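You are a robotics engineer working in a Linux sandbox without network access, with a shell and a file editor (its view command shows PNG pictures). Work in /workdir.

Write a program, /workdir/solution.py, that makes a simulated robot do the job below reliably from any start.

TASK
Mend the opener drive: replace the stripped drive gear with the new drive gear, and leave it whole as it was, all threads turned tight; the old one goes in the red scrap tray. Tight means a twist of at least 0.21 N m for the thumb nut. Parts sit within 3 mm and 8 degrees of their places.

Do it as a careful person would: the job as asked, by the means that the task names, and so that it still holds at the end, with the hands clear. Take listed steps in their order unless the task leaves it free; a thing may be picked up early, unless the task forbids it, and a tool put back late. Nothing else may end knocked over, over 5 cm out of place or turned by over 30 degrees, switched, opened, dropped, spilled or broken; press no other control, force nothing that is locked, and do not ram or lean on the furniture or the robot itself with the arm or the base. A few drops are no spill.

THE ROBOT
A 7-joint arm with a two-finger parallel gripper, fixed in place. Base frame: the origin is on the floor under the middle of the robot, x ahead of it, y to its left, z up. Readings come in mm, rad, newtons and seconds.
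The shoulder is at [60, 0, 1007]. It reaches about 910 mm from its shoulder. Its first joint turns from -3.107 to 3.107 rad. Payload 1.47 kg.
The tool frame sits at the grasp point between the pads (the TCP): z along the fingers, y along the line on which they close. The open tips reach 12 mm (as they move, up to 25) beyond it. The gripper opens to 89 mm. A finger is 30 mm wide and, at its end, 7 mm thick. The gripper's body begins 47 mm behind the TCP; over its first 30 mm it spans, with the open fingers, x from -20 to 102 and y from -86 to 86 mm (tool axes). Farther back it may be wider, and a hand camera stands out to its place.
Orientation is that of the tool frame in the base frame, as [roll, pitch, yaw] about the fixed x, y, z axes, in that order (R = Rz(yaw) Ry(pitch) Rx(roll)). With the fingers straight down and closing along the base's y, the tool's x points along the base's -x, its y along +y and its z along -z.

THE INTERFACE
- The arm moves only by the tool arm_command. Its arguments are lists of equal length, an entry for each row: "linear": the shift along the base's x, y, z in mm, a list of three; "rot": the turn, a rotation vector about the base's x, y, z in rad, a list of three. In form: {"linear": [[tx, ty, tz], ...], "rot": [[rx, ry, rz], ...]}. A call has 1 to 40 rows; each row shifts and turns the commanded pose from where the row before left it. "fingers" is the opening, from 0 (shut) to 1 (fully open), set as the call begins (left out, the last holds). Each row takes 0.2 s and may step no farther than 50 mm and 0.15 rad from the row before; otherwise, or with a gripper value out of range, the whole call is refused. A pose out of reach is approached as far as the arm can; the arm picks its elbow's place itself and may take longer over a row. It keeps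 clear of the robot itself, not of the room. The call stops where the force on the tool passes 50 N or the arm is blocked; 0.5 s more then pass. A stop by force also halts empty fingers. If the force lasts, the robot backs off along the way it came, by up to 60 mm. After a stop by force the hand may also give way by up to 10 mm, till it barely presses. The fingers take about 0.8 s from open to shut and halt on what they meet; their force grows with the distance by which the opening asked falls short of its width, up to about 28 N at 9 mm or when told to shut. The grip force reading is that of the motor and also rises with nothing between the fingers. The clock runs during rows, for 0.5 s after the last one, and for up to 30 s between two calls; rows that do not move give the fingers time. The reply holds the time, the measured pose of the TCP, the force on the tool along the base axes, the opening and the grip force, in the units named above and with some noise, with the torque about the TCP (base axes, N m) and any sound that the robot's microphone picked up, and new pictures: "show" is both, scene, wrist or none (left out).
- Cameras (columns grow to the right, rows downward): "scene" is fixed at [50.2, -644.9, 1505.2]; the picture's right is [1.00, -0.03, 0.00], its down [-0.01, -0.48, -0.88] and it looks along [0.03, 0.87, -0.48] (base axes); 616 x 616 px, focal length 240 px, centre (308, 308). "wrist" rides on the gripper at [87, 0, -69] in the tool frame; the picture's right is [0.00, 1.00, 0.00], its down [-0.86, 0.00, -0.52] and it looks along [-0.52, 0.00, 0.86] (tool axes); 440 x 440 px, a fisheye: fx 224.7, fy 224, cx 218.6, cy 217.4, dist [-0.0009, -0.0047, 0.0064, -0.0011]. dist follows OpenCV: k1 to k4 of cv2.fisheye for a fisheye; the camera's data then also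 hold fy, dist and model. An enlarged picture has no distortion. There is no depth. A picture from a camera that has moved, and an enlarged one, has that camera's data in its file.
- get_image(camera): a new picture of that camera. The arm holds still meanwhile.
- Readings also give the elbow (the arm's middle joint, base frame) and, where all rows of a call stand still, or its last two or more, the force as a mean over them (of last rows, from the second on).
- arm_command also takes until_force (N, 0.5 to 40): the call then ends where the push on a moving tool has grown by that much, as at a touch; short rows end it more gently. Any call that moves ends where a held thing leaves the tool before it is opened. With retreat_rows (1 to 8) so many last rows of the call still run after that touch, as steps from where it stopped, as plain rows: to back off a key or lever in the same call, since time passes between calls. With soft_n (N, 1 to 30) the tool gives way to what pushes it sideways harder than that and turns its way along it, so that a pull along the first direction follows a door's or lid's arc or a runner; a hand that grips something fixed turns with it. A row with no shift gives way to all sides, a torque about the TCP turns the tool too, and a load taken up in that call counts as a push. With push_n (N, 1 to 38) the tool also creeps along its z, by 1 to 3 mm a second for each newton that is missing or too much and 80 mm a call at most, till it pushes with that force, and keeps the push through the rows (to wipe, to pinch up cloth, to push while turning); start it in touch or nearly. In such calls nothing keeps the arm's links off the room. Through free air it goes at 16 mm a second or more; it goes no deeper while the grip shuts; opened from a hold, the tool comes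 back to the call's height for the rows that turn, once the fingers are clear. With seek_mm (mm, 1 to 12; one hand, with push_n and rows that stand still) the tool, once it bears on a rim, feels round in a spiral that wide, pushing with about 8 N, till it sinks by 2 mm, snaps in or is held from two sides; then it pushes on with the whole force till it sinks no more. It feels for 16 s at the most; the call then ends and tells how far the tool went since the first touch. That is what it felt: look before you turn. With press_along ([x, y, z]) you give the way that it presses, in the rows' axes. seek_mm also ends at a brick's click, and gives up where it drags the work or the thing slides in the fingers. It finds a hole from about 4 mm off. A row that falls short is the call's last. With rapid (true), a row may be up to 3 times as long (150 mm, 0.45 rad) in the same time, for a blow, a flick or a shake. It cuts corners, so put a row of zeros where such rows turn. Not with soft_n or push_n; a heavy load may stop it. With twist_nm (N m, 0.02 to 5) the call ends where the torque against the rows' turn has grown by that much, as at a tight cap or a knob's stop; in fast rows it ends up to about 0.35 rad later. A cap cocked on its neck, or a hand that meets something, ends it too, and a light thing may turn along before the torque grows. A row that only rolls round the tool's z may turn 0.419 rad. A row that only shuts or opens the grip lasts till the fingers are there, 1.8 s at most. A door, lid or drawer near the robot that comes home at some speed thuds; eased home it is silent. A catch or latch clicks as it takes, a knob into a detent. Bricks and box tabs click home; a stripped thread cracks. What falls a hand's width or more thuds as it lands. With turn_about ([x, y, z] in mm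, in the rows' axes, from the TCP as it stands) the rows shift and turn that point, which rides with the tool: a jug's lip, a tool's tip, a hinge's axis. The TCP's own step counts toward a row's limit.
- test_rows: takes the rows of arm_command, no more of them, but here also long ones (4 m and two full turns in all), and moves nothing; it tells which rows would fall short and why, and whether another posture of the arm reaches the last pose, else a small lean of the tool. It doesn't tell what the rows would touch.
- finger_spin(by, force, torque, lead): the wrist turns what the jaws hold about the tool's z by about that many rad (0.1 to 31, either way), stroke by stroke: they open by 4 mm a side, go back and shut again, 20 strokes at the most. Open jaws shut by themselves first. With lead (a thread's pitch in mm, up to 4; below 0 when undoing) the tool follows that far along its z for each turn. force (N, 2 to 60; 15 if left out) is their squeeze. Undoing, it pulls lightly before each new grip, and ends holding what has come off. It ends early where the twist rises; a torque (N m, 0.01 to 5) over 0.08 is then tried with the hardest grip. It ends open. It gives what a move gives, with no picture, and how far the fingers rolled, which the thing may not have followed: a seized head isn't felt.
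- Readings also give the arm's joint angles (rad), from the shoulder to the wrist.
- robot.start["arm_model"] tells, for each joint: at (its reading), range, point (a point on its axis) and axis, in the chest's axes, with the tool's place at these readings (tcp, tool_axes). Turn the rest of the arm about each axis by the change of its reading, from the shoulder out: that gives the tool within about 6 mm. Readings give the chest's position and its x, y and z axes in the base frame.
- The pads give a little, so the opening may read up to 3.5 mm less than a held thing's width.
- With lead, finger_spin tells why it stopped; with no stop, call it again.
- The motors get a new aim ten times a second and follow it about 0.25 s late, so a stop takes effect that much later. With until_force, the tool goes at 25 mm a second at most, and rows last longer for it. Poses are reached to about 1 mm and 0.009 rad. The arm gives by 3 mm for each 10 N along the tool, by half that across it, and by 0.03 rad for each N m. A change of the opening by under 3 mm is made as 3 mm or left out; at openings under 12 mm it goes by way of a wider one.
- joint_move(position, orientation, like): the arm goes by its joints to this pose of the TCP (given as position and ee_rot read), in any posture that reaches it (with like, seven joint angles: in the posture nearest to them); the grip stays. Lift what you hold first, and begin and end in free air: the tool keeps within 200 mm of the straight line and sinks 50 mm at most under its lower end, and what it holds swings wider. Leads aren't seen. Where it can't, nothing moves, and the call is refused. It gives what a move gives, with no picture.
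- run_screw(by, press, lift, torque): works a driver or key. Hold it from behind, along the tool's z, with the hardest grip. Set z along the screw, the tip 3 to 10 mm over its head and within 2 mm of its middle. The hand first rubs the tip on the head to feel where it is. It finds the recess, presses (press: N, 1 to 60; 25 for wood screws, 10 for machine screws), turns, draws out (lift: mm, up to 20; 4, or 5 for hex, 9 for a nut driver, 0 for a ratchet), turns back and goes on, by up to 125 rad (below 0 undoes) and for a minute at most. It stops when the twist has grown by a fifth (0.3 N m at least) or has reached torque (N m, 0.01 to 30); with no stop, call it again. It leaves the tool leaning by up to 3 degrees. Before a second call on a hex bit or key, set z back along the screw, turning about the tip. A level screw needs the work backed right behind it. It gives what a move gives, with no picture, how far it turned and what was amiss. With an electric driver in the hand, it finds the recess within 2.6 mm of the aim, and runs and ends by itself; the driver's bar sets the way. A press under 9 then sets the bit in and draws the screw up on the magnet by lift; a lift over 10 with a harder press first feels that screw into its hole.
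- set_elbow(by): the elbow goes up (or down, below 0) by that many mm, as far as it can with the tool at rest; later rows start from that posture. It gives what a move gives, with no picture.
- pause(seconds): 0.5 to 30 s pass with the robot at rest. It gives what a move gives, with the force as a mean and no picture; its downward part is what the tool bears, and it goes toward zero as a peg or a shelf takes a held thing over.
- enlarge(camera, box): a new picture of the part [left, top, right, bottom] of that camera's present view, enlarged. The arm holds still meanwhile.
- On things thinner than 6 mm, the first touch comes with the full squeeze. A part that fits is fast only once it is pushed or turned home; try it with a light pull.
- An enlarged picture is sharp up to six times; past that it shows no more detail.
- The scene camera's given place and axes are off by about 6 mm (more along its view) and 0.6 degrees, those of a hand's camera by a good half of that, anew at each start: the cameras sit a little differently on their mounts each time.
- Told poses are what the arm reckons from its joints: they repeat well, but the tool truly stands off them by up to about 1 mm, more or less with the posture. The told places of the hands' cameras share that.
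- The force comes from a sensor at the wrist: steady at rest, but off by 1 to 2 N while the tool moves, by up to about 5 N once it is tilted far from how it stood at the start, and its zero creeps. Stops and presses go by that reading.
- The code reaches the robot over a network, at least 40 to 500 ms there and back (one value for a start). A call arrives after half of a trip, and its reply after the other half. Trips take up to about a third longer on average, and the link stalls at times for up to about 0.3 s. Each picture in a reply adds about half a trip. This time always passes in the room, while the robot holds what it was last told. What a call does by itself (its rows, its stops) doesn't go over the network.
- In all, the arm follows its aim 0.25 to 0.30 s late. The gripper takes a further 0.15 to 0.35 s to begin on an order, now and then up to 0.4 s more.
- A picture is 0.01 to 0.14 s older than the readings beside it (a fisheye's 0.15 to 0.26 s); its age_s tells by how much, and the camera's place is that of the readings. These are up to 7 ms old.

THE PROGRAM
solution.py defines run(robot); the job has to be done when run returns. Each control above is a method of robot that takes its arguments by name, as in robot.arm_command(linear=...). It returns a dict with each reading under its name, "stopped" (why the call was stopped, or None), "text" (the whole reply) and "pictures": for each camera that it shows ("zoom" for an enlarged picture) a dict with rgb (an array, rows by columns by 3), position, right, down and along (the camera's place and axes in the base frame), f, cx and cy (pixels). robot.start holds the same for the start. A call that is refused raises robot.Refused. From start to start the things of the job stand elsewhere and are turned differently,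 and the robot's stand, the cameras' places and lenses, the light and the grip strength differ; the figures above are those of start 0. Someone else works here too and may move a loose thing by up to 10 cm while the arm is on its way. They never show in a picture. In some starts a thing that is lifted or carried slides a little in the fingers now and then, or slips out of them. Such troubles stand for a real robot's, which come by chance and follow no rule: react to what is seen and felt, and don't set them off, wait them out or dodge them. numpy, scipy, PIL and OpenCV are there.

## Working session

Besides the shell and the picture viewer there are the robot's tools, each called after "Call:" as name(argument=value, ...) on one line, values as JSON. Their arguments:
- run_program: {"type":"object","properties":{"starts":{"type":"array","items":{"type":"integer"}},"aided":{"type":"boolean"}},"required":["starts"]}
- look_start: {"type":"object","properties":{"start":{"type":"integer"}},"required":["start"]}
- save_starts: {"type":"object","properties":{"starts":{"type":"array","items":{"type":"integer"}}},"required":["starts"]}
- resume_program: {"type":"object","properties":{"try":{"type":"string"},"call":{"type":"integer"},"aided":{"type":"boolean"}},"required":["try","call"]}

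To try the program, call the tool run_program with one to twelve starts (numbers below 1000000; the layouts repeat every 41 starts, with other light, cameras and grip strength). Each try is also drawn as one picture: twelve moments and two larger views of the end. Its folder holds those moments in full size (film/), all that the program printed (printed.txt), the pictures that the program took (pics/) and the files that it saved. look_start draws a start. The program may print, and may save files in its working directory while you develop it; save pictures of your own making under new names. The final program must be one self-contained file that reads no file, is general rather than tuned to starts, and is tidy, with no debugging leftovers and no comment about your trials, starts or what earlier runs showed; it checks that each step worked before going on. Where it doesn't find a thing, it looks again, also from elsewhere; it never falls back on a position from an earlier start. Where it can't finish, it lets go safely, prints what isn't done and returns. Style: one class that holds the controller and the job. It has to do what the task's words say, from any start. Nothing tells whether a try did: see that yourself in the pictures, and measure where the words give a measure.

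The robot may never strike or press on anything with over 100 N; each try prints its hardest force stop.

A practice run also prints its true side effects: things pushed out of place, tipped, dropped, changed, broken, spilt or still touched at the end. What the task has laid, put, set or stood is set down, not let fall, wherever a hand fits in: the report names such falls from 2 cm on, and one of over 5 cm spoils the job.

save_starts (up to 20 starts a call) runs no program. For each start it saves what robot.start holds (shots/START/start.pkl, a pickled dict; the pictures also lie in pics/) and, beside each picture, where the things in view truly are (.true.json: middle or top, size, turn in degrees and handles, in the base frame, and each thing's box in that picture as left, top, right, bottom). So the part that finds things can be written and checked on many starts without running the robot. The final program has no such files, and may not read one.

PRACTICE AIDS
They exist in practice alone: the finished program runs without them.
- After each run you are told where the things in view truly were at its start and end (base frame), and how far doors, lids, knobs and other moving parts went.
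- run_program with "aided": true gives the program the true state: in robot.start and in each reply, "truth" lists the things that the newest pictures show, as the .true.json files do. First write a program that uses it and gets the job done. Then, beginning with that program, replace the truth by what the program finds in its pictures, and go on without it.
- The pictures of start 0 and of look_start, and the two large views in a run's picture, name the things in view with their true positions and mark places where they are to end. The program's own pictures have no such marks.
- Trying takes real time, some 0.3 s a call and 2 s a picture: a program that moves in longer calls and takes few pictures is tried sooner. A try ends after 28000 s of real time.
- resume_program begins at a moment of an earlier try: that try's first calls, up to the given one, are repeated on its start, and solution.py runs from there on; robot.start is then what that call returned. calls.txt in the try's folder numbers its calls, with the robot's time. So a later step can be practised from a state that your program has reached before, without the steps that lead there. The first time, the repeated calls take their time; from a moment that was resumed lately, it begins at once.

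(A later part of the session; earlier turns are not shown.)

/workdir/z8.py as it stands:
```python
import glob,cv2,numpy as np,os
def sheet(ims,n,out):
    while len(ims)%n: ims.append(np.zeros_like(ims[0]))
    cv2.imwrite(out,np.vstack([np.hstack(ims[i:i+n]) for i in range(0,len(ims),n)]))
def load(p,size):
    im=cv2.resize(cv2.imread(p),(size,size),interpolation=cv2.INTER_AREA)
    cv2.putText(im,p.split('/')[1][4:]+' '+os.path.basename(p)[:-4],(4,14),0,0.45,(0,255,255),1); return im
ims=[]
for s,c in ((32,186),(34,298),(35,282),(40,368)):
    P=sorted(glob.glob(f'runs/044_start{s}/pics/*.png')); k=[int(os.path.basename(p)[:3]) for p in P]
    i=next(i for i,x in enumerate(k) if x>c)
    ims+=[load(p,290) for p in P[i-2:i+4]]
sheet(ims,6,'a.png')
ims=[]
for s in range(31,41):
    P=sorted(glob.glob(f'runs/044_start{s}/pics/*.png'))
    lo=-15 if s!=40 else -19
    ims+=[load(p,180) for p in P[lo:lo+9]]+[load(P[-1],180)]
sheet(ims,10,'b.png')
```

```bash
cd /workdir && cmp main.py solution.py && echo same; sed -n 480,960p solution.py
```

```text
same
def adjust(errors_of, values, guess, slack, scale):
    """Least squares that pays little heed to errors over scale and holds the values within slack of the guess."""
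    for _ in range(8):
        errors = errors_of(values)
        slopes = np.stack([(errors_of(values + step) - errors) * 1e3 for step in np.diag(slack) * 1e-3])
        weighted = slopes * 4 / (1 + (errors / scale) ** 2)
        pull = weighted @ errors + (values - guess) / slack
        values = values - slack * np.linalg.solve(weighted @ slopes.T + np.eye(len(values)), pull)
    return values


def moved(shape, place, values, hinges=np.eye(3)):
    """The pose after a shift of the part's top, a tilt about it and a turn about the part's own axis."""
    axes = turned(values[..., 3:5] @ hinges[:, :2].T) @ place.axes @ turned(values[..., 5:] * Z)
    return place.foot + values[..., :3] + (place.axes[:, 2] - axes[..., 2]) * shape.height, axes


def fit_part(view, shape, pose_of, guess, slack):
    """Fits a part's edges. pose_of(values) gives its foot and axes, the last value being its turn about its
    own axis. Gives the pose, with the share of the edges that fit it as its score."""
    def refit(values, lines, reach, centre, room):
        found = [find_edges(view, line, *pose_of(values), reach) for line in lines]
        return found, adjust(lambda trial: misfits(found, *pose_of(trial)), values, centre, room, reach / 3)

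    values, reaches = np.array(guess, float), (1.2 * shape.stride, 0.6 * shape.stride, 0.8, 0.6)
    if shape.teeth:
        for reach in reaches[:3]:
            _, values = refit(values, shape.exact[:1], reach, values, 0.04 * slack)
        foot, axes = pose_of(values)
        turns = span(0.5, 1 / 12) * TAU / shape.teeth
        values[-1] += turns[np.argmax(likeness(view, shape.exact[1:2], foot, axes @ turned(np.outer(turns, Z))))]
        reaches = (1.0, 0.7, 0.5)
    for reach in reaches:
        found, values = refit(values, shape.exact, reach, np.append(guess[:-1], values[-1]), slack)
    foot, axes = pose_of(values)
    expected = max(sum(edges.visible for edges in found), 0.4 * sum(len(line.points) for line in shape.exact))
    return Record(foot=foot, axes=axes, score=(np.abs(misfits(found, foot, axes)) < 0.3).sum() / expected)


def best_fit(view, shape, pose_of, tried, slack, lines):
    """The fit that starts from the expected pose, unless one from the likeliest of the tried ones is clearly better."""
    scores = likeness(view, lines, *pose_of(tried))
    starts = [np.zeros(6)]
    for _ in range(5):
        starts.append(tried[np.argmax(scores)])
        scores[(np.abs(tried - starts[-1]) < [3, 3, 3, 0.1, 0.1, 0.1]).all(1)] = 0
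    fits = [fit_part(view, shape, pose_of, start, np.array(slack)) for start in starts]
    return max(fits, key=lambda fit: fit.score + 0.06 * (fit is fits[0]))


def fit_loose(view, shape, place, bench, props):
    """Fits a part near a place: standing on the bench, unless another pose fits clearly better and the part
    can rest that way, on its edge or on one of the props."""
    top = place.foot + place.axes[:, 2] * shape.height
    ray = (top - view.eye) / (top - view.eye)[2]
    sideways, tilts = span(3 * shape.stride, shape.stride), span(0.3, 0.15)
    tried = grid(sideways, sideways, span(16, 8), tilts, tilts, [0])
    tried[:, :3] = tried[:, :3] * [1, 1, 0] + tried[:, 2:3] * ray
    fit = best_fit(view, shape, lambda values: moved(shape, place, values, place.axes), tried,
                   [6, 6, 8, 0.2, 0.2, 0.3], shape.rough)
    top = fit.foot + fit.axes[:, 2] * shape.height
    standing = Record(foot=top + (bench + shape.height - top[2]) * ray - Z * shape.height,
                      axes=turned(Z * bearing_of(fit.axes[:, 0])))
    flat = fit_part(view, shape, lambda values: moved(shape, standing, values), np.zeros(6),
                    np.array([6, 6, 0.4, 1e-3, 1e-3, 0.3]))
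    propped = np.linalg.norm((props - fit.foot)[:, :2], axis=1).min() < shape.radius + 3
    if not propped and fit.foot[2] < bench + 9 and tilt_of(fit.axes) < 0.25:
        flat.score = max(flat.score, fit.score - 0.1)
    fit = flat if flat.score > fit.score - 0.12 and tilt_of(fit.axes) < 0.8 else fit
    fit.score += 0.25 * likeness(view, shape.rough, fit.foot, fit.axes) - 0.2
    fit.score *= colour_likeness(view, shape, fit.foot, fit.axes) > 0.4
    return fit


def along_slot(view, place):
    """A drive gear's axes with x along the dark line that marks its slot; that lies between two teeth."""
    turns = place.axes @ turned(np.outer(np.arange(16) * TAU / 32, Z))
    line = grid(np.r_[-22:-15, 16:23], [0], [21])
    left, middle, right = (read(view, 'light', project(view, placed(line + Y * y, place.foot, turns)))
                           for y in (-2.5, 0, 2.5))
    return turns[np.argmax(np.nansum(np.clip(np.minimum(left, right) - middle, 0, 0.5), 1))]


class Mechanic:
    """Drives the arm, keeps track of where the parts are, and does the job.

    InterruptedError means that a part left the fingers, RuntimeError that the job can't go on."""

    def __init__(self, robot):
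        self.robot, self.reply = robot, robot.start
        self.aim, self.aim_tool = self.tcp, self.tool   # the commanded pose
        self.at_rest = True
        self.mount = np.zeros(6)                        # the measured error of the hand camera's told place
        self.origin, self.bearing = np.zeros(3), 0.0    # the drive's frame
        self.places = {}                                # foot and axes of each thing that is not in the hand
        self.mounted = set()                            # the parts that are on the shaft
        self.held, self.hold = None, None               # the part in the hand, and its pose in the tool frame
        self.taken = []                                 # points where something unknown was in the way
        self.misses = []                                # the headings of the grasps that have just failed

    # ------------------------------------------------------------ the arm

    @property
    def tcp(self):
        return np.array(self.reply['position'])

    @property
    def tool(self):
        return Rotation.from_euler('xyz', self.reply['ee_rot']).as_matrix()

    @property
    def force(self):
        return np.array(self.reply['force'])

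    @property
    def wrist(self):
        return self.reply['joint angles'][6]

    @property
    def heading(self):
        return angles_of(self.tcp, self.tool)[0]

    def at(self, u, v, height):
        """A point of the drive's frame in the base frame."""
        return self.origin + turned(Z * self.bearing) @ [u, v, height]

    def send(self, shifts, turns, **options):
        """Runs rows and keeps track of the commanded pose. Tells whether they were stopped."""
        self.reply = self.robot.arm_command(linear=np.array(shifts).tolist(), rot=np.array(turns).tolist(), **options)
        self.at_rest = False
        stop, total = self.reply['stopped'] or '', np.sum(shifts, 0)
        if "row's line" in stop:
            self.aim = self.aim + total * ((self.tcp - self.aim) @ total) / max(total @ total, 1e-9)
        elif stop or 'out of reach' in self.reply['text']:
            self.aim, self.aim_tool = self.tcp, self.tool
        else:
            self.aim = self.aim + total
            for turn in turns:
                self.aim_tool = turned(turn) @ self.aim_tool
        if self.held and ('left the tool' in stop or self.reply['grip_width'] < self.hold.width - 8):
            raise InterruptedError
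        return bool(stop)

    def glide(self, tcp, tool, step, **options):
        """Moves straight to a pose, drawing in where the way leaves the arm's reach. Tells whether it was stopped."""
        start, end = np.append(self.aim, angles_of(self.aim, self.aim_tool)), np.append(tcp, angles_of(tcp, tool))
        count = int(max(np.linalg.norm((end - start)[:3]) / step, np.linalg.norm((end - start)[3:]) / 0.13)) + 1
        points, tools = [self.aim], [self.aim_tool]
        for pose in np.linspace(start, end, count + 1)[1:]:
            point, axes = pose[:3], tool_axes(*pose[3:])
            while not in_reach(point, axes):
                point = point - level(bearing_of(point - SHOULDER))
            points.append(point)
            tools.append(axes)
        shifts, turns = np.diff(points, axis=0), [turn_between(*pair) for pair in zip(tools, tools[1:])]
        return any(self.send(shifts[k:k + 40], turns[k:k + 40], **options) for k in range(0, count, 40))

    def settle(self):
        """In free air, brings the tracked command back near the measured pose. Tells whether it had strayed."""
        shift, turn = self.aim - self.tcp, turn_between(self.tool, self.aim_tool)
        self.aim, self.aim_tool = self.tcp + np.clip(shift, -0.6, 0.6), turned(np.clip(turn, -0.006, 0.006)) @ self.tool
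        return np.abs(shift).max() > 0.9 or np.abs(turn).max() > 0.009

    def go(self, tcp, tool=None, step=25, **options):
        """Moves to a pose in free air. With until_force, tells whether it touched something on the way."""
        tool = self.aim_tool if tool is None else tool
        for _ in range(2):
            if self.glide(tcp, tool, step, **options):
                if 'until_force' not in options:
                    raise RuntimeError('the arm ran into something')
                return True
            if not self.settle():
                break
        return False

    def shift(self, by, wait=0):
        """A short move from the commanded pose, for a hand that is under load."""
        self.send([by] + [0 * Z] * wait, [0 * Z] * (wait + 1))

    def feel(self, height, force, step=2):
        """Moves up or down by that much. Tells whether it was stopped by that force."""
        return self.glide(self.aim + Z * height, self.aim_tool, step, until_force=force)

    def roll(self, angle, rise=0.0, step=0.3, wait=0, **options):
        """Turns the upright hand about its own axis, counterclockwise from above. Tells whether it was stopped."""
        count = int(abs(angle) / step) + 1
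        return self.send([Z * rise / count] * count + [0 * Z] * wait,
                         [-self.aim_tool[:, 2] * angle / count] * count + [0 * Z] * wait, **options)

    def swing(self, angle, rise=0.0, **options):
        """Turns the hand about the shaft, however it leans. Tells whether it was stopped."""
        count = int(abs(angle) / 0.14) + 1
        arms = turned(np.outer(np.linspace(0, angle, count + 1), Z)) @ (self.aim - self.origin)
        return self.send(np.diff(arms, axis=0) + Z * rise / count, [Z * angle / count] * count, **options)

    def travel_height(self):
        """The TCP's height at which the fingers and what they hold pass over the drive."""
        return self.origin[2] + CLEAR_HEIGHT + max(self.overhang(self.aim_tool) if self.held else 0, 27)

    def rise(self, step=12):
        if self.aim[2] < self.travel_height() - 2:
            self.go(np.append(self.aim[:2], self.travel_height()), step=step)

    def travel(self, tcp, tool, **options):
        """Goes up if need be, and across to the pose or to above it. Unwinds the arm if its posture is in the way,
        and lifts the elbow if that has sunk to one side."""
        self.rise()
        goal, step = np.append(tcp[:2], max(tcp[2], self.travel_height())), 20 if self.held else 30
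        self.go(goal, tool, step, **options)
        if 'out of reach' in self.reply['text']:
            self.go(np.append(self.aim[:2], self.origin[2] + SURVEY_HEIGHT))
            self.jump(self.at(0, -60, SURVEY_HEIGHT + 20), self.bearing)
            self.go(goal, tool, step, **options)
        if abs(self.reply['joint angles'][2]) > 0.3 and abs(self.wrist) < 2 and tool[2, 2] < -0.99:
            self.reply = self.robot.set_elbow(by=200)
            self.settle()

    def open_jaws(self, opening):
        self.held = None
        self.send([0 * Z], [0 * Z], fingers=min(opening / FULL_OPENING, 1.0))

    def close_jaws(self, width):
        """Grips. Tells whether the jaws stopped at that width; if not, they open again."""
        self.send([0 * Z], [0 * Z], fingers=0.0)
        if -4.5 < self.reply['grip_width'] - width < 2.5:
            return True
        self.open_jaws(max(width, self.reply['grip_width']) + FINGER_PLAY)
        return False

    def pause(self, seconds=0.5):
        self.reply, self.at_rest = self.robot.pause(seconds=seconds), True

    # ------------------------------------------------------------ seeing

    def look(self, point=None, radius=0.0):
        """A picture of the hand's camera; given a point, enlarged to show that far round it."""
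        if not self.at_rest:
            self.pause()
        if point is None:
            picture = self.robot.get_image(camera='wrist')['pictures']['wrist']
        else:
            start = self.robot.start
            start_tool = Rotation.from_euler('xyz', start['ee_rot']).as_matrix()
            camera = remount(Record(lens=start['pictures']['wrist'], tool=start_tool), self.mount)
            point_then = start['position'] + start_tool @ self.tool.T @ (point - self.tcp)
            size = camera.lens['rgb'].shape[0]
            angle = np.arctan(radius / np.linalg.norm(point_then - camera.eye))
            half = int(np.clip(camera.lens['f'] * angle, size / 12 + 1, size / 3))
            x, y = np.clip(project(camera, point_then), half, size - half).astype(int).tolist()
            box = [x - half, y - half, x + half, y + half]
            picture = self.robot.enlarge(camera='wrist', box=box)['pictures']['zoom']
        return make_view(picture, self.tcp, self.tool, self.mount, self.reply['grip_width'])

    def jump(self, tcp, heading):
        """Goes by the joints to a pose high over the bench, with the elbow up and the wrist unwound."""
        tool = tool_axes(heading)
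        while not in_reach(tcp, tool):
            tcp = tcp - level(bearing_of(tcp - SHOULDER))
        posture = [bearing_of(tcp - SHOULDER), 0.3, 0, 1.4, 0, 1.4, wrist_angle(tcp, heading)]
        try:
            self.reply = self.robot.joint_move(position=tcp.tolist(), like=[float(angle) for angle in posture],
                                               orientation=Rotation.from_matrix(tool).as_euler('xyz').tolist())
            self.aim, self.aim_tool, self.at_rest = tcp, tool, False
            self.settle()
        except self.robot.Refused:
            self.go(tcp, tool)

    def drive_in(self, view, least):
        """Takes the drive's frame from a view; tells whether that shows it well enough."""
        found = search(view, DRIVE, SHOULDER * [1, 1, 0] + Z * BENCH_HEIGHT, 720)
        if not found or found[0].score < least:
            return False
        square = bearing_of(found[0].foot - SHOULDER) - TAU / 4
        self.origin, self.bearing = found[0].foot, square + wrap(bearing_of(found[0].axes[:, 0]) - square, TAU / 2)
        return True

    def first_views(self):
        """The pictures of the start, then looks to all sides from high up."""
        pictures, tcp, tool = self.robot.start['pictures'], self.tcp, self.tool
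        yield make_view(pictures['wrist'], tcp, tool, self.mount, self.reply['grip_width'])
        yield make_view(pictures['scene'], tcp, tool, self.mount)
        for bearing in bearing_of(tcp - SHOULDER) + np.array([0.0, -0.7, 0.7, -1.4, 1.4]):
            self.jump(SHOULDER + level(bearing) * 450 + Z * 120, bearing - TAU / 4)
            yield self.look()

    def find_drive(self):
        """Finds the drive, makes sure of it from above, and measures it."""
        for view in self.first_views():
            if self.drive_in(view, 0.35):
                self.jump(self.at(0, -60, SURVEY_HEIGHT + 20), self.bearing)
                if self.drive_in(self.look(), 0.45) and self.calibrate():
                    self.mounted = set(STACK)
                    self.places = {name: self.seat(name) for name in STACK}
                    return
        raise RuntimeError('the drive was not found')

    def calibrate(self):
        """Looks at the drive from all round, and fits its frame together with the error of the camera's mount."""
        views = []
        for u, v, height, turn, pitch, roll in (
                (0, -60, 265, 0, 0, 0), (0, 0, 220, 0, 0, 0), (0, 0, 162, 0, 0, 0), (-30, 0, 185, 0, 0.35, 0),
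                (30, 0, 195, 0, -0.35, 0), (0, -30, 195, -1.6, 0, 0.3), (0, 0, 162, -1.6, 0, 0),
                (30, 0, 195, -1.6, 0, -0.3), (0, 0, 162, -3.14, 0, 0), (0, -40, 220, -3.14, 0, 0)):
            self.go(self.at(u, v, height), tool_axes(self.bearing + turn, pitch, roll), fingers=1.0)
            views.append(self.look(self.at(0, 0, 105), 68))

        def errors_of(trial):
            for view in views:
                remount(view, trial[:6])
            return misfits(found, trial[6:9], turned(Z * trial[9]))

        values = guess = np.r_[np.zeros(6), self.origin, self.bearing]
        slack = np.array([4, 4, 4, 0.01, 0.01, 0.01, 10, 10, 10, 0.1])
        bracket, turns = altered(SHAPES['bracket'], stride=2), turned(np.outer(self.bearing + span(0.08, 0.04), Z))
        found = [find_edges(view, DRIVE.exact[0], place.foot - Z * bracket.seat, place.axes, 4)
                 for view in views for place in search(view, bracket, self.seat('bracket').foot, 30, turns)[:1]]
        if found:
            values = adjust(errors_of, values, guess, slack, 5)
        for reach, lines in ((4, 1), (1.5, 1), (1, 2), (0.7, 2)):
            found = [find_edges(remount(view, values[:6]), line, values[6:9], turned(Z * values[9]), reach)
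                     for view in views for line in DRIVE.exact[:lines]]
            values = adjust(errors_of, values, guess, slack, reach / 3)
        if (np.abs(errors_of(values)) < 0.4).sum() < 0.6 * max(sum(edges.visible for edges in found), 1000):
            self.go(self.at(0, -60, SURVEY_HEIGHT), tool_axes(self.bearing))
            return False
        self.mount, self.origin, self.bearing = values[:6], values[6:9], values[9]
        return True

    def seat(self, name):
        return Record(foot=self.at(0, 0, SHAPES[name].seat), axes=turned(Z * self.bearing))

    def inspect(self, name, place):
        """Measures a loose part near where it seems to be, in an enlarged picture. None if it isn't there."""
        shape, bench = SHAPES[name], self.origin[2]
        view = self.look(place.foot + place.axes[:, 2] * shape.height * 0.6, shape.radius + 14)
        if name in LYING and abs(place.axes[2, 2]) < 0.4:
            return still_lying(view, name, place, bench)
        under, props = averted(shape, place, view.eye), self.obstacles(name, bench)
        near = upturned(shape, place) if under else place
        fit = fit_loose(view, shape, near, bench, props)
        if name in UNDERSIDES:
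            other = upturned(shape, fit_loose(view, UNDERSIDES[name], near, bench, props))
            fit = other if other.score > fit.score else fit
        elif under:
            fit = upturned(shape, fit)
        gap, ray = lowest(shape, fit) - bench, fit.foot - view.eye
        if fit.score < GOOD_FIT or gap < -8 or self.claimed(name, fit):
            return None
        if overturned(shape, fit) and gap < 8:
            fit.foot = fit.foot - gap * ray / ray[2]
        elif name in ('old', 'new'):
            fit.axes = along_slot(view, fit)
        return fit

    def claimed(self, name, place):
        """Whether another part is known to stand there."""
        others = [other.foot for label, other in self.places.items() if label not in (name, 'tray')]
        return any(np.linalg.norm(place.foot - foot) < 9 for foot in others)

    def confirm(self, name, found, least):
        """Notes a thing at the first of the found places that stands a closer look. Tells whether one did."""
        for place in sorted(found, key=lambda place: -place.score)[:5]:
            if name == 'tray':
                place = place if place.score > 0.6 else None
            else:
                place = self.inspect(name, place) if place.score > least and not self.claimed(name, place) else None
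            if place is not None:
                self.note(name, place)
                return True
        return False

    def sight(self, name, centre, half, heights=(0,)):
        """Searches the bench round a point from where the hand is, and the drive at the further heights."""
        centre = np.append(centre[:2], self.origin[2])
        view = self.look(centre, half) if half < 200 else self.look()
        areas = [(centre, half)] + [(self.at(0, 0, height), 90) for height in heights[1:]]
        ends = [shapes[name] for shapes in (SHAPES, UNDERSIDES) if name in shapes]
        found = [place for shape in ends for area in areas for place in search(view, shape, *area)]
        return self.confirm(name, found, 0.4)

    def sight_lying(self, name, centre, half):
        """Searches the free bench round a point for a part that lies on its side."""
        centre = np.append(centre[:2], self.origin[2])
        view = self.look(centre, half) if half < 200 else self.look()
        known = self.obstacles(name, self.origin[2])[:, :2]
        found = [place for place in search_lying(view, name, centre, half) if self.within_bench(place.foot)
                 and np.linalg.norm(known - middle_of(SHAPES[name], place)[:2], axis=1).min() > 9]
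        return self.confirm(name, found, 0.5)

    def within_bench(self, point):
        u, v, _ = (point - self.origin) @ turned(Z * self.bearing)
        return u < 240 and -180 < v < 140

    def note(self, name, place):
        """Notes a thing's place, turned by its symmetry to be as near as can be to how it last stood."""
        if name in self.places:
            last = self.places[name].axes
            if name not in UNDERSIDES and last[:, 2] @ place.axes[:, 2] < -0.5:
                place = upturned(SHAPES[name], place)
            turn = bearing_of(place.axes.T @ last[:, 0])
            turn -= wrap(turn, SHAPES[name].period) * (name != 'bush')
            place = altered(place, axes=place.axes @ turned(Z * turn))
        self.places[name] = place

    def locate(self, name, fallen=False):
        """Finds a loose thing: where it was last, or else anywhere round the drive."""
        heights = (0, 30, 65, 100) if fallen else (0,)
        if name in self.places:
            foot = self.places[name].foot
            opening = FULL_OPENING if name == 'tray' else SHAPES[name].width + FINGER_PLAY
            self.travel(np.append(foot[:2], self.origin[2] + (230 if name == 'tray' else 0)), tool_axes(self.bearing),
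                        fingers=opening / FULL_OPENING)
            if self.sight(name, foot, 150 if name == 'tray' else 110, heights):
                return
            if fallen and name in LYING and self.sight_lying(name, foot, 110):
                return
        for u, v, turn in ((100, -60, -3.14), (0, -60, 0), (-140, -70, -3.14), (0, 30, -1.57), (140, 20, -3.14),
                           (-100, -130, -1.57), (180, -110, 0), (-200, 0, 0)):
            self.travel(self.at(u, v, SURVEY_HEIGHT), tool_axes(self.bearing + turn), fingers=1.0)
            if self.sight(name, self.tcp, 300, heights):
                return
            if fallen and name in LYING and self.sight_lying(name, self.tcp, 200):
                return
        raise RuntimeError(f'the {SHAPES[name].label} was not found')

    def notice_moves(self):
        """Takes a picture and notes the loose things that it plainly shows elsewhere. Tells whether there are any."""
        view, moves = self.look(), False
        for name, last in list(self.places.items()):
            if name not in self.mounted and name != 'old':
                found = search(view, SHAPES[name], np.append(last.foot[:2], self.origin[2]), 120)
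                if not any(place.score > 0.4 and np.linalg.norm(place.foot - last.foot) < 10 for place in found):
                    moves |= self.confirm(name, found, 0.7)
        return moves

    def on_shaft(self, name):
        """Looks for a part on the shaft, at its seat or higher. Gives its place, or None."""
        shape, seat = SHAPES[name], self.seat(name)
        self.travel(self.origin, tool_axes(self.bearing), fingers=1.0)
        way, tilts = SHAFT_TIP - shape.seat, span(0.1, 0.1)
        view = self.look(seat.foot + Z * (way / 2 + 5), shape.radius + 12 + way / 4)
        tried = grid([0], [0], np.arange(-2, way + 2), tilts, tilts, [0])
        fit = best_fit(view, shape, lambda values: moved(shape, seat, values), tried, [0.4, 0.4, 5, 0.03, 0.03, 0.3],
                       shape.rough + shape.exact[:1])
        return fit if fit.score > PARTIAL_FIT and np.linalg.norm((fit.foot - self.origin)[:2]) < 3 else None

    def measure_hold(self):
        """Measures how the part sits between the fingers. Tells whether it could be made out."""
        shape, hold = SHAPES[self.held], self.hold
        view = self.look(middle_of(shape, self.held_place()), min(shape.radius + 13, 50))
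        under = averted(shape, self.held_place(), view.eye)
        if under:
            shape, hold = UNDERSIDES.get(self.held, shape), upturned(shape, hold)

        def pose_of(values):
            foot, axes = moved(shape, hold, values)
            return view.tcp + foot @ view.tool.T, view.tool @ axes

        tried = grid(span(10, 1), [-hold.foot[1]], np.arange(-4, 11, 2), [0], span(0.42, 0.07), [0])
        slack = [8, 1, 8, 0.02, 0.3, 0.3 if shape.teeth else 0.02]
        fit = best_fit(view, shape, pose_of, tried, slack, shape.rough + shape.exact[:1])
        if fit.score > GOOD_FIT:
            hold = altered(hold, foot=view.tool.T @ (fit.foot - view.tcp), axes=view.tool.T @ fit.axes)
            self.hold = upturned(shape, hold) if under else hold
        return fit.score > GOOD_FIT

    # ------------------------------------------------------------ planning

    def obstacles(self, without, above):
        """Points on the upper sides of all that is known to stand higher than that."""
        bodies = [placed(SHAPES[name].body, place.foot, place.axes)
                  for name, place in self.places.items() if name != without]
        points = np.vstack(bodies + self.taken + [placed(DRIVE.body, self.origin, turned(Z * self.bearing))])
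        return points[points[:, 2] > above + 1.5]

    def awkwardness(self, tcps, heading, tool, width, obstacles):
        """What speaks against each of these poses: little room, reach, the wrist's turn, a camera far to the back."""
        room = hand_clearance(tcps, tool, width + FINGER_PLAY, obstacles)
        back = (tcps + tool[:, 0] * 100 - self.origin) @ level(self.bearing + TAU / 4)
        lifted = tcps * [1, 1, 0] + Z * (self.origin[2] + CLEAR_HEIGHT + 35)
        swing = np.abs(wrist_angle(tcps, heading))
```

```bash
cd /workdir && sed -n 960,1420p solution.py
```

```text
        swing = np.abs(wrist_angle(tcps, heading))
        possible = in_reach(tcps, tool) & in_reach(lifted, tool) & (swing < 2.85)
        if angles_of(tcps[0], tool)[1] < STEEP:
            possible &= (swing > 0.9) & (swing < 1.7) & (np.linalg.norm((tcps - SHOULDER)[:, :2], axis=1) > 450)
        return (np.maximum(10 - room, 0) + 4 * np.maximum(3 - room, 0) + 0.08 * np.maximum(back - 90, 0)
                + 15 * np.maximum(swing - 2.1, 0) + 1000 * ~possible)

    def grasp(self, name, place, heading, lean=0.0, aside=0.0, higher=0.0):
        """The tool's pose that grips a part, with the fingers clear of its foot (upside down, across its waist),
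        or that much aside and higher."""
        shape, up = SHAPES[name], place.axes[:, 2]
        tool = tool_axes(heading, lean)
        if overturned(shape, place):
            if inverted(shape, place):
                middle = place.foot + up * shape.waist - tool[:, 0] * 17 * lean
            else:
                middle = place.foot + up * (shape.tips + 2.5) + tool[:, 0] * 15 * (up @ tool[:, 0])
            tips = middle + tool[:, 2] * min(middle[2] - lowest(shape, place) - 1 - 15 * abs(np.sin(lean)), 7)
        else:
            tool = turned(np.cross(Z, up)) @ tool
            tips = place.foot + up * (shape.tips + 15 * abs(np.sin(lean)))
        return tips + level(heading) * aside + Z * higher - tool[:, 2] * tip_reach(grip_width(shape, place)), tool

    def plan_grasp(self, name):
        """The heading, lean and offsets with which a loose part is best gripped."""
        shape, place = SHAPES[name], self.places[name]
        up, turning = place.axes[:, 2], overturned(shape, place)
        obstacles, options = self.obstacles(name, lowest(shape, place)), []
        liked_lean = INVERTED_LEAN if inverted(shape, place) else LYING_LEAN * turning
        if turning:
            liked = bearing_of(-up) if up[2] > -0.995 else self.bearing
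        else:
            liked = self.bearing if name in ('old', 'new', 'nut') else bearing_of(place.axes[:, 0])
        variants = grid((0, -0.12, 0.12, -0.24, 0.24, -0.35, 0.35), span(10, 5) if up[2] > 0.7 else [0],
                        (0, 6) if turning and up[2] > 0.7 else [0])
        for heading in liked + np.arange(0, TAU, TAU / 2 if name == 'bracket' else TAU / 32):
            askew = abs(level(heading + TAU / 4) @ up) * turning
            if askew > 0.1 and up[2] < 0.7:
                continue
            misses = sum(abs(wrap(heading - missed)) < 0.5 for missed in self.misses)
            dislike = abs(wrap(heading - liked)) + 8 * misses + 20 * askew
            for lean, aside, higher in variants:
                tcp, tool = self.grasp(name, place, heading, lean, aside, higher)
                cost = self.awkwardness(tcp[None], heading, tool, grip_width(shape, place), obstacles)[0]
                cost += dislike + 60 * abs(lean - liked_lean) + 0.5 * abs(aside) + higher
                options.append((cost, heading, lean, aside, higher))
        if min(options)[0] > 1000:
            raise RuntimeError(f'the {shape.label} lies out of reach')
        return min(options)[1:]

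    def hold_pitch(self):
        """The tool's pitch at which the held part is upright."""
        return np.arctan2(-self.hold.axes[0, 2], -self.hold.axes[2, 2])

    def overhang(self, tool):
        """How far the held part or the fingers reach below the TCP with the tool turned that way."""
        part = lowest(SHAPES[self.held], Record(foot=tool @ self.hold.foot, axes=tool @ self.hold.axes))
        return max(-part, 15 * abs(tool[2, 0]) - tip_reach(self.hold.width) * tool[2, 2])

    def carrying(self, point, heading, pitch=None):
        """The tool's pose that stands the held part on a point (or on each of many); upright, or at that pitch."""
        tool = tool_axes(heading, self.hold_pitch() if pitch is None else pitch)
        return point - tool @ self.hold.foot * [1, 1, 0] + Z * self.overhang(tool), tool

    def plan_rest(self):
        """The tool's pitch for setting the held part down, and the tilt at which that will come to rest: upright
        if the hand can turn it so far that it settles that way, else on its side, else upside down. The stripped
        gear needs no turning over."""
        side, leeway = SHAPES[self.held].side, 0.2 * (self.held != 'old')
        for tilt, slack in ((0.0, 0.75), (side, leeway), (-side, leeway), (TAU / 2, TAU)):
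            exact = wrap(self.hold_pitch() + tilt)
            pitch = np.clip(exact, STEEPEST, 0.42)
            if abs(pitch - exact) < slack:
                return pitch, tilt

    def crowding(self, name, feet, heading, obstacles, margin=0):
        """What speaks against a part's standing at each of these places: near neighbours, a long way to the drive."""
        x, y, _ = np.moveaxis(np.abs((obstacles - feet[:, None]) @ turned(Z * heading)), -1, 0)
        gaps = np.maximum(x - 63, y - 18) if name == 'bracket' else np.hypot(x, y) - SHAPES[name].radius
        room, way = gaps.min(1) - margin, np.linalg.norm(feet - self.at(-40, -60, 0), axis=1)
        return 0.5 * np.maximum(26 - room, 0) + 10 * np.maximum(8 - room, 0) + 0.02 * way

    def bench_spots(self, margins):
        """Places on the bench before and beside the drive, well within its edges and by these margins more."""
        u, v = margins
        spots = grid(np.arange(-140, 206 - u, 7), np.arange(-145 + v, 41 - v, 7), [0])
        return placed(spots, self.origin, turned(Z * self.bearing))

    def plan_spot(self, in_tray):
        """Where, with which heading and at which pitch the held part is best set down."""
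        name, width, options = self.held, self.hold.width, []
        pitch, tilt = self.plan_rest()
        margin = 20 if pitch < STEEP else 0
        obstacles = self.obstacles(name, self.origin[2] + TRAY_FLOOR * in_tray)
        if 'bracket' in self.mounted:
            feet = self.bench_spots((45, 0))
            costs = self.crowding('bracket', feet, self.bearing, obstacles) - 0.05 * feet @ level(self.bearing)
            kept = feet[np.argmin(costs)]
            obstacles = np.vstack([obstacles, placed(SHAPES['bracket'].body, kept, turned(Z * self.bearing))])
        for turn in np.arange(-10, 3) * TAU / 16 if pitch < STEEP else (0.0, -TAU / 4, -TAU / 2):
            heading = self.bearing + turn
            if in_tray:
                tray = self.places['tray']
                feet = placed(grid(span(18, 6), span(18, 6), [TRAY_FLOOR]), tray.foot, tray.axes)
            elif name == 'bracket':
                feet = self.bench_spots(45 * np.abs(level(turn)[:2]))
            else:
                feet = self.bench_spots((margin, margin))
            crowding = self.crowding(name, feet, heading, obstacles, margin)
            feet, crowding = feet[np.argsort(crowding)[:300]], np.sort(crowding)[:300]
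            if tilt:
                again = heading + (tilt < 0) * TAU / 2
                tcps = feet + Z * 30 - level(again) * 20
                crowding += self.awkwardness(tcps, again, tool_axes(again, LYING_LEAN), width, obstacles)
            for lean in (0.0, -0.15, -0.3) if in_tray else (0.0,):
                tcps, tool = self.carrying(feet, heading, pitch + lean)
                costs = crowding + self.awkwardness(tcps, heading, tool, width, obstacles)
                costs += 60 * abs(lean) + 2 * abs(turn)
                options.append((costs.min(), feet[np.argmin(costs)], heading, pitch + lean))
        cost, foot, heading, pitch = min(options, key=lambda option: option[0])
        if cost > 1000:
            raise RuntimeError(f'there is no place within reach for the {SHAPES[name].label}')
        return foot, heading, pitch

    def fitting_heading(self):
        """The heading, easy for the wrist, at which the held part is turned as it was on the drive."""
        if self.held == 'nut':
            return heading_for(self.origin, -WRIST_SWING)
        period, lead = SHAPES[self.held].period, NUT_DRAG * (self.held == 'limit')
        heading = self.bearing + lead - bearing_of((self.carrying(self.origin, 0.0)[1] @ self.hold.axes)[:, 0])
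        headings = heading + period * np.array(sorted(range(-8, 9), key=abs))
        return headings[np.argmax(np.abs(wrist_angle(self.origin, headings)) < 2.1)]

    # ------------------------------------------------------------ handling

    def take_hold(self, name):
        """Notes that the part is now in the hand, where the jaws have centred and squared it."""
        shape, place = SHAPES[name], self.places.pop(name)
        self.mounted.discard(name)
        up = self.tool.T @ place.axes[:, 2]
        axes = turned(np.cross(Y, up) * np.arcsin(up[1]) / np.hypot(up[0], up[2])) @ self.tool.T @ place.axes
        foot = self.tool.T @ (middle_of(shape, place) - self.tcp) * [1, 0, 1] - axes[:, 2] * shape.height / 2
        self.held, self.hold = name, Record(foot=foot, axes=axes, width=grip_width(shape, place))

    def held_place(self):
        return Record(foot=self.tcp + self.tool @ self.hold.foot, axes=self.tool @ self.hold.axes)

    def held_height(self):
        return self.held_place().foot[2] - self.origin[2]

    def release(self):
        self.places[self.held] = self.held_place()
        self.open_jaws(self.hold.width + FINGER_PLAY)
        self.rise(step=20)

    def approach(self, name):
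        """Brings the open hand over a loose part and measures it from there. Gives the grasp, or None."""
        for _ in range(3):
            last, (heading, *variant) = self.places[name], self.plan_grasp(name)
            tcp, tool = self.grasp(name, last, heading, *variant)
            self.travel(tcp, tool, fingers=(grip_width(SHAPES[name], last) + FINGER_PLAY) / FULL_OPENING)
            self.go(tcp + Z * 50, tool, step=20)
            place = self.inspect(name, last)
            if place is None:
                self.misses.append(heading)
                break
            self.note(name, place)
            up = place.axes[:, 2]
            if up @ last.axes[:, 2] > 0.97 and overturned(SHAPES[name], place) == overturned(SHAPES[name], last):
                if name == 'bracket' or abs(up[2]) < 0.7:
                    heading += wrap(bearing_of(place.axes[:, 0] if name == 'bracket' else up) - heading, TAU / 2)
                return heading, *variant
        return None

    def pick(self, name):
        """Grips a part, on the shaft or wherever it was just seen, and lifts it. Tells whether it is in the hand."""
        loose = name not in self.mounted
        if name == 'nut' and not loose:
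            return self.unscrew()
        grasp = self.approach(name) if loose else [bearing_of(self.places[name].axes[:, 0])]
        if grasp is None:
            return False
        tcp, tool = self.grasp(name, self.places[name], *grasp)
        width = grip_width(SHAPES[name], self.places[name])
        if not loose:
            self.travel(tcp, tool, fingers=(width + FINGER_PLAY) / FULL_OPENING)
        if self.go(tcp, tool, step=5, until_force=8) and self.tcp[2] > tcp[2] + 2.5 or not self.close_jaws(width):
            self.misses.append(grasp[0])
            return False
        self.misses = []
        self.take_hold(name)
        self.rise(step=6)
        return True

    def set_down(self, in_tray=False):
        """Sets the held part on a free spot of the bench, or in the tray. Tells whether it is left upright."""
        name, shape = self.held, SHAPES[self.held]
        foot, heading, pitch = self.plan_spot(in_tray)
        for _ in range(6):
            self.travel(*self.carrying(foot, heading, max(pitch, STEEP)))
            if not self.notice_moves():
                if pitch < STEEP:
                    self.travel(*self.carrying(foot, heading, pitch))
                self.go(*self.carrying(foot + Z * 50, heading, pitch), step=15)
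                touched = self.go(*self.carrying(foot + Z * 12, heading, pitch), step=5, until_force=6)
                if (touched or self.feel(-20, 3, step=1.5)) and self.tcp[2] - self.overhang(self.tool) < foot[2] + 7:
                    _, tilt = self.plan_rest()
                    rest = resting(shape, foot, tool_axes(heading, self.hold_pitch() + tilt) @ self.hold.axes)
                    self.release()
                    self.places[name] = rest
                    if pitch < STEEP:
                        self.travel(self.aim, tool_axes(self.heading))
                    return not tilt
                self.taken.append(foot + slab(40, 40, 40))
            foot, heading, pitch = self.plan_spot(in_tray)
        raise RuntimeError(f'no free place was found for the {shape.label}')

    def slide_on(self, seat):
        """Slides the held part down the shaft to that height, easing it where it binds. Tells whether it got there."""
        free = self.force
        for attempt in range(9):
            self.feel(seat - 3 - self.held_height(), 10 + attempt)
            if self.held_height() > seat + 1.4:
                self.measure_hold()
            if self.held_height() < seat + 1.4:
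                return True
            if self.held_height() > SHAFT_TIP - 0.5:
                return False
            self.shift(Z * 2.5)
            push = (self.force - free) * [1, 1, 0]
            on_pin = self.held == 'new' and self.held_height() < seat + 11
            if np.linalg.norm(push) > 1.5:
                self.shift(0.7 * push / np.linalg.norm(push))
            elif not on_pin:
                self.shift(level(2.4 * attempt) * (0.8 + 0.1 * attempt))
            if on_pin:
                self.swing(0.08 * attempt * (-1) ** attempt)
        return False

    def line_up(self):
        """Brings the held part just over the shaft's tip. Tells whether it sits well enough in the hand for that."""
        hover = self.at(0, 0, CLEAR_HEIGHT)
        self.travel(*self.carrying(hover, self.fitting_heading()))
        if not self.measure_hold() or abs(self.hold_pitch()) > 0.2:
            return False
        self.go(*self.carrying(hover - Z * 5, self.fitting_heading()), step=8)
        for _ in range(2):
            error = (self.origin - self.held_place().foot) * [1, 1, 0]
            if np.abs(error).max() > 0.6:
                self.shift(error * (np.abs(error) > 0.6))
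        return True

    def put_on(self):
        """Puts the held part on the shaft. Tells whether it is seated, the nut whether it is tight."""
        name, shape = self.held, SHAPES[self.held]
        for _ in range(3):
            if not self.line_up():
                break
            if self.start_nut() if name == 'nut' else self.slide_on(shape.seat):
                tight = self.screw_on() if name == 'nut' else self.release()
                self.mounted.add(name)
                place = self.on_shaft(name)
                seated = place is None or place.foot[2] < self.seat(name).foot[2] + 2.2
                self.places[name] = self.seat(name) if seated else place
                return seated and (tight or name != 'nut')
            self.rise(step=6)
            if abs(self.hold_pitch()) > 0.2:
                break
        self.set_down()
        return False

    def comes_off(self, idle):
        """Pulls lightly at the held nut, from a hand that is already 1.3 mm up. Tells whether it is off the thread."""
        self.shift(Z * 1.5, wait=2)
        if self.force[2] - idle[2] > -2.5 and not self.feel(6, 6):
            return True
        self.shift(-Z * 1.5)
        return False

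    def start_nut(self):
        """Sets the held nut on the shaft's tip and gives it a first stroke. Tells whether it has caught the thread."""
        shape, idle = SHAPES['nut'], self.force
        if not self.slide_on(shape.seat + THREAD_LENGTH):
            return False
        if self.held_height() < shape.seat + THREAD_LENGTH - 1.5 and not self.feel(-3, 6):
            self.hold = upturned(shape, self.hold)  # only the right way up does it meet the thread
            return False
        self.shift(Z * (self.tcp[2] - 1.2 - self.aim[2]))
        self.swing(self.wrist - WRIST_SWING, -2 * WRIST_SWING * THREAD_PITCH / TAU, twist_nm=0.13)
        self.shift(Z * (self.tcp[2] + 1.3 - self.aim[2]))
        return not self.comes_off(idle)

    def regrip_nut(self, height, wrist):
        """Opens, turns the wrist to that angle and grips the nut, whose foot is at that height, squarely."""
        shape = SHAPES['nut']
        self.open_jaws(shape.width + FINGER_PLAY)
        self.roll(self.wrist - wrist, step=0.4)
        self.settle()
        place = Record(foot=self.at(0, 0, height), axes=np.eye(3))
        touched = self.go(*self.grasp('nut', place, angles_of(self.aim, self.aim_tool)[0]), step=6, until_force=8)
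        idle = self.reply
        if touched or not self.close_jaws(shape.width):
            raise InterruptedError
        return idle

    def unscrew(self):
        """Turns the nut off, stroke by stroke under a light pull, and lifts it. Tells whether it came off."""
        shape = SHAPES['nut']
        height = self.places['nut'].foot[2] - self.origin[2]
        self.travel(self.origin, tool_axes(heading_for(self.origin, WRIST_SWING)), fingers=1.0)
        for _ in range(18):
            idle = self.regrip_nut(height, WRIST_SWING)
            self.places['nut'] = Record(foot=self.at(0, 0, height), axes=np.eye(3))
            self.take_hold('nut')
            self.shift(Z * 1.3)
            angle = self.wrist + WRIST_SWING
            self.roll(angle, angle * THREAD_PITCH / TAU)
            height = min(height + angle * THREAD_PITCH / TAU, shape.seat + THREAD_LENGTH + 0.5)
            if self.comes_off(idle['force']):
                self.rise(step=5)
                return True
            self.shift(-Z * 1.3)
        self.mounted.add('nut')
        self.release()
        return False

    def screw_on(self):
        """Runs the started nut down and tightens it. Tells whether it became tight."""
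        shape, tight = SHAPES['nut'], False
        height = shape.seat + THREAD_LENGTH - 2 * WRIST_SWING * THREAD_PITCH / TAU
        for _ in range(18):
            idle = self.regrip_nut(height, -WRIST_SWING)
            self.shift(-Z * 1.2)
            start, angle = self.heading, self.wrist - WRIST_SWING
            stopped = self.roll(angle, angle * THREAD_PITCH / TAU, step=0.2, twist_nm=0.13)
            height = max(height - (start - self.heading) * THREAD_PITCH / TAU, shape.seat)
            if stopped and self.tighten(idle['torque'][2]):
                tight = True
                break
            self.shift(Z * 1.2)
        self.open_jaws(shape.width + FINGER_PLAY)
        self.rise()
        return tight

    def tighten(self, zero):
        """Turns on in small steps, reading the twist at rest. Tells whether it got high enough."""
        twist = 0.0
        for _ in range(20):
            if twist > TWIST_AIM or self.wrist > WRIST_SWING + 0.6:
                break
            self.roll(-0.03, wait=2)
            twist = max(twist, self.reply['torque'][2] - zero)
        return twist > TWIST_ENOUGH

    def recover(self, name):
        """Finds a part that has left the fingers: on the shaft, or wherever it fell."""
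        if self.held:
            self.places[name] = self.held_place()
        near_shaft = np.linalg.norm((self.tcp - self.origin)[:2]) < 25
        self.open_jaws(SHAPES[name].width + FINGER_PLAY)
        self.pause(2.0)
        self.mounted.discard(name)
        self.places.setdefault(name, self.seat(name))
        place = self.on_shaft(name) if near_shaft else None
        if place is None:
            self.locate(name, fallen=True)
        else:
            self.places[name] = place
            self.mounted.add(name)

    # ------------------------------------------------------------ the job

    def on_bench(self, name):
        place = self.places[name]
        return abs(place.foot[2] - self.origin[2]) < 3 and tilt_of(place.axes) < 0.06

    def needs_righting(self):
        """Whether the held part has to be stood on the bench and gripped anew. The stripped gear may be upside down."""
        pitch = self.hold_pitch()
        return abs(wrap(pitch, TAU / 2)) > 0.6 if self.held == 'old' else abs(pitch) > 0.2

    def scrap(self):
        """Stands the held gear in the tray. Tells whether it is then seen to be in it."""
        self.set_down(in_tray=True)
        self.locate('tray')
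        tray = self.places['tray']
        if not self.sight('old', tray.foot, 90):
            self.locate('old')
        return np.abs((self.places['old'].foot - tray.foot) @ tray.axes)[:2].max() < 40

    def bring(self, name, deliver):
        """Picks a part, rights it if need be, and delivers it or else parks it on the bench. Tries again where
        that fails or the part slips."""
        known = False
        for _ in range(12):
            try:
                if name not in self.mounted and not known:
                    self.locate(name, fallen=True)
                known = False
                if not self.pick(name):
                    if name in self.mounted:
                        raise InterruptedError
                    continue
                self.measure_hold()
                if deliver and not self.needs_righting():
                    if deliver():
                        return
                elif not self.set_down():
                    known = True
                elif not deliver:
                    return
            except InterruptedError:
                self.recover(name)
                known = True
                if not deliver and self.on_bench(name):
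                    return
        raise RuntimeError(f'the {SHAPES[name].label} could not be brought to its place')

    def steps(self):
        """The job, as (what it is, what does it, its arguments)."""
        label = {name: shape.label for name, shape in SHAPES.items()}
        return [('find the drive', self.find_drive, ()),
                *((f'find the {label[name]}', self.locate, (name,)) for name in ('new', 'tray')),
                *((f'take off the {label[name]}', self.bring, (name, None)) for name in STACK[:-1]),
                ('look at the scrap tray', self.locate, ('tray',)),
                ('scrap the stripped gear', self.bring, ('old', self.scrap)),
                *((f'fit the {label[name]}', self.bring, (name, self.put_on)) for name in ('new', *STACK[-2::-1]))]

    def withdraw(self):
        """Sets down what is still held and takes the open hand clear."""
        try:
            if self.held:
                self.set_down()
        except (RuntimeError, InterruptedError):
            if self.held and self.reply['grip_width'] > 10:
                self.feel(-max(self.held_height(), 0) - 5, 4, step=4)
            self.open_jaws(FULL_OPENING)
        if self.places:
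            self.travel(self.at(0, -90, SURVEY_HEIGHT), tool_axes(self.bearing), fingers=1.0)

    def mend(self):
        steps = self.steps()
        try:
            while steps:
                _, action, arguments = steps[0]
                action(*arguments)
                steps.pop(0)
        except (RuntimeError, ValueError, self.robot.Refused) as trouble:
            print(f'Stopped: {trouble}. Not done: {", ".join(step[0] for step in steps)}.')
        else:
            print('The drive is mended and the stripped gear is in the scrap tray.')
        try:
            self.withdraw()
        except (RuntimeError, InterruptedError, self.robot.Refused):
            print('The hand could not be taken all the way clear.')


def run(robot):
    Mechanic(robot).mend()
```

View /workdir/runs/065_start200/film.png

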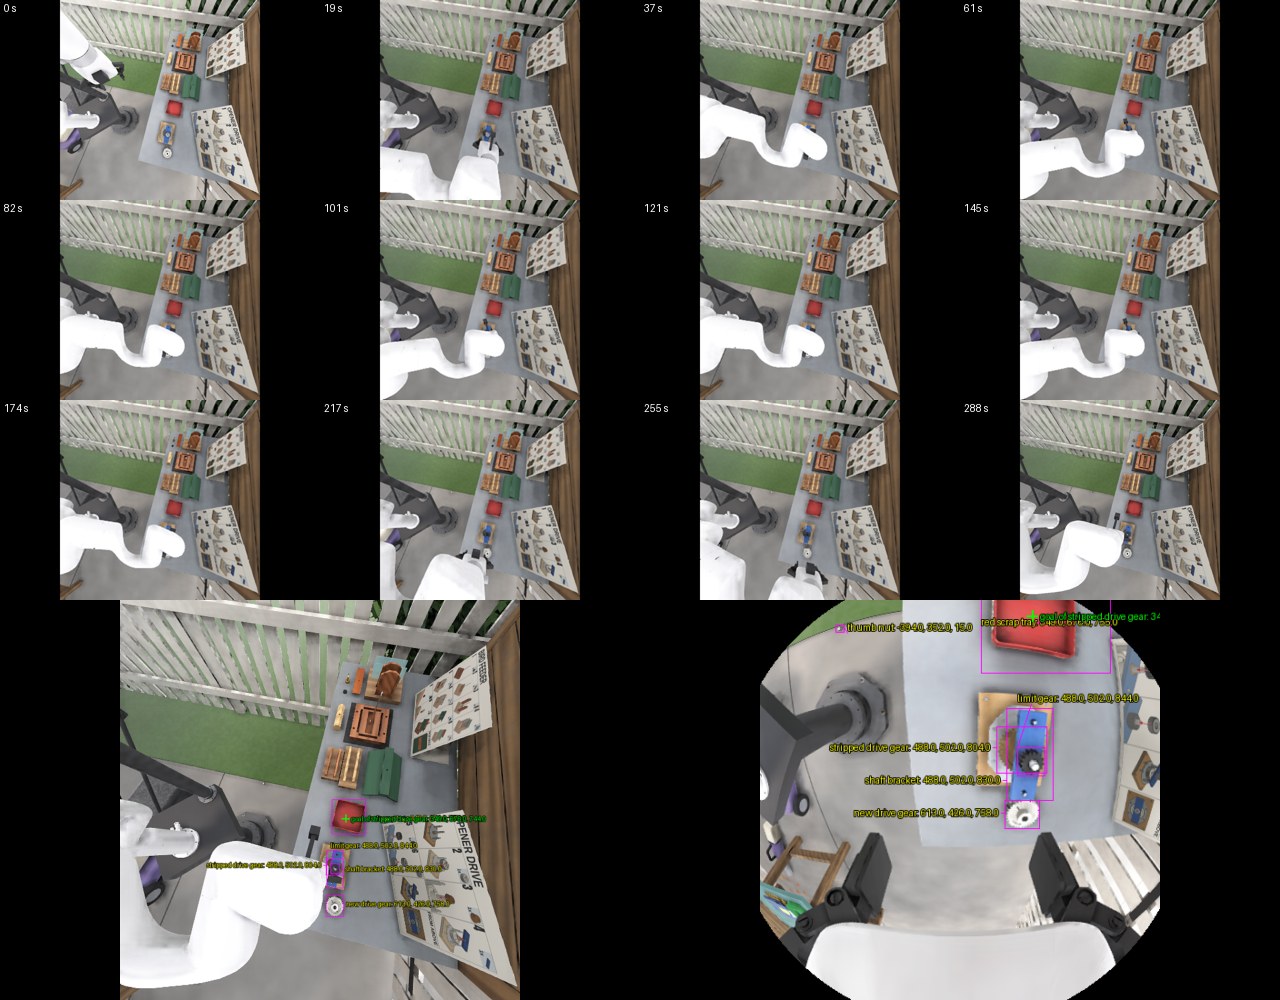

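```bash
cd /workdir && ls runs/065_start200 | head; sed -n 140,185p runs/065_start200/calls.txt | cut -c1-260; cat z9.py
```

```text
calls.txt
film
film.png
pics
printed.txt
solution.py
140 188.2 s arm_command
141 189.6 s arm_command
142 190.4 s arm_command
143 193.6 s arm_command
144 194.8 s arm_command
145 196.2 s arm_command
146 197.2 s arm_command
147 198.0 s arm_command
148 199.1 s pause
149 199.2 s enlarge
150 201.2 s arm_command
151 202.6 s arm_command
152 205.2 s pause
153 206.2 s arm_command
154 207.3 s set_elbow
155 208.4 s pause
156 208.5 s enlarge
157 208.6 s enlarge
158 208.9 s enlarge
159 209.2 s enlarge
160 209.5 s enlarge
161 209.8 s enlarge
162 210.1 s enlarge
163 215.9 s arm_command
164 216.7 s arm_command
165 217.8 s pause
166 217.9 s get_image
167 218.4 s enlarge
168 218.8 s enlarge
169 219.1 s enlarge
170 219.3 s enlarge
171 219.7 s enlarge
172 220.0 s get_image
173 227.1 s arm_command
174 227.9 s arm_command
175 228.8 s set_elbow
176 229.9 s pause
177 230.0 s get_image
178 230.6 s enlarge
179 230.9 s enlarge
180 231.2 s enlarge
181 231.5 s enlarge
182 231.8 s enlarge
183 232.1 s get_image
184 239.1 s arm_command
185 240.2 s pause
exec(open('z8.py').read().split('ims=[]')[0])
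import re
ims=[]
for s,c in ((32,186),(34,298),(35,282),(40,368)):
    P=sorted(glob.glob(f'runs/044_start{s}/pics/*.png'))[2:]
    L=[l.split() for l in open(f'runs/044_start{s}/calls.txt') if re.match(r'\d',l)]
    shots=[int(a[0]) for a in L if a[3] in ('get_image','enlarge')]
    assert len(shots)==len(P)
    i=next(i for i,x in enumerate(shots) if x>c)
    ims+=[load(p,290) for p in P[i-2:i+4]]
sheet(ims,6,'a.png')
```

```bash
cd /workdir && head -5 runs/065_start200/calls.txt | cut -c1-300; for s in 200 201 202 203 204 205 206 207 208 209 210 211; do echo "== $s"; grep -n "seconds.: 2\|seconds=2\|2\.0" runs/065_start$s/calls.txt | grep -i pause | cut -c1-160; done; cat dv.py | head -40
```

```text
1 2.9 s joint_move
2 4.0 s pause
3 4.1 s get_image
4 7.0 s arm_command
5 8.1 s pause
== 200
== 201
440:440 662.0 s pause
== 202
297:297 422.0 s pause
== 203
== 204
== 205
== 206
== 207
340:340 512.0 s pause
== 208
== 209
== 210
17:17 32.0 s pause
363:363 532.0 s pause
== 211
import pickle,time,re,sys
from main import *
import main
np.set_printoptions(precision=2,suppress=True,linewidth=200)
NAMES={'nut':'thumb nut','limit':'limit gear','bracket':'shaft bracket','bush':'bronze bushing','old':'stripped drive gear','new':'new drive gear','tray':'red scrap tray'}
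def load(r): return pickle.load(open(f'runs/{r}/data.pkl','rb'))
def mk(d): return make_view(d['pic'],np.array(d['pos']),Rotation.from_euler('xyz',d['rot']).as_matrix(),d['mount'],d["w"])
def truepose(d,name):
    t=d['truth'][NAMES[name]]
    return Record(foot=np.array(t['centre'])-Z*SHAPES[name].height/2,axes=turned(Z*np.radians(t['yaw'])),tilt=t['tilt'])
def mech(d):
    m=Mechanic.__new__(Mechanic); m.reply={'position':d['pos'],'ee_rot':d['rot'],'grip_width':d['w']}
    m.mount,m.origin,m.bearing,m.held,m.hold,m.places,m.mounted=d['mount'],d['origin'],d['bearing'],d['held'],d['hold'],dict(d['places']),set(d['mounted'])
    m.look=lambda *a,**k: mk(d); m.travel=lambda *a,**k: None; m.taken=[]
    return m
def draw(v,lines=(),pose=None,text='',size=440,reach=None):
    im=v.lens['rgb'][:,:,::-1].copy(); m=np.isnan(v.channels['light']); im[m]=im[m]*0.6+np.array([0,60,0])
    k=size/im.shape[0]; im=cv2.resize(im,(size,size))
    def dot(q,c):
        q=(q+0.5)*k-0.5
        if abs(q).max()<5000: cv2.circle(im,(int(q[0]*16),int(q[1]*16)),16,c,-1,cv2.LINE_AA,4)
    for l in lines:
        for q in project(v,placed_outline(v,l,*pose)[0]): dot(q,(0,0,255))
        if reach:
            e=find_edges(v,l,*pose,reach); r=misfits([e],*pose)
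            for q,x in zip(e.pixels,r): dot(q,(0,255,0) if abs(x)<0.3 else (0,255,255))
    cv2.putText(im,text,(4,14),0,0.45,(0,255,255),1); return im
def sheet(ims,n=4,out='a.png'):
    ims=list(ims)
    while len(ims)%n: ims.append(np.zeros_like(ims[0]))
    im=np.vstack([np.hstack(ims[i:i+n]) for i in range(0,len(ims),n)])
    if im.shape[1]>1800: im=cv2.resize(im,None,fx=1800/im.shape[1],fy=1800/im.shape[1],interpolation=cv2.INTER_AREA)
    cv2.imwrite(out,im)
```

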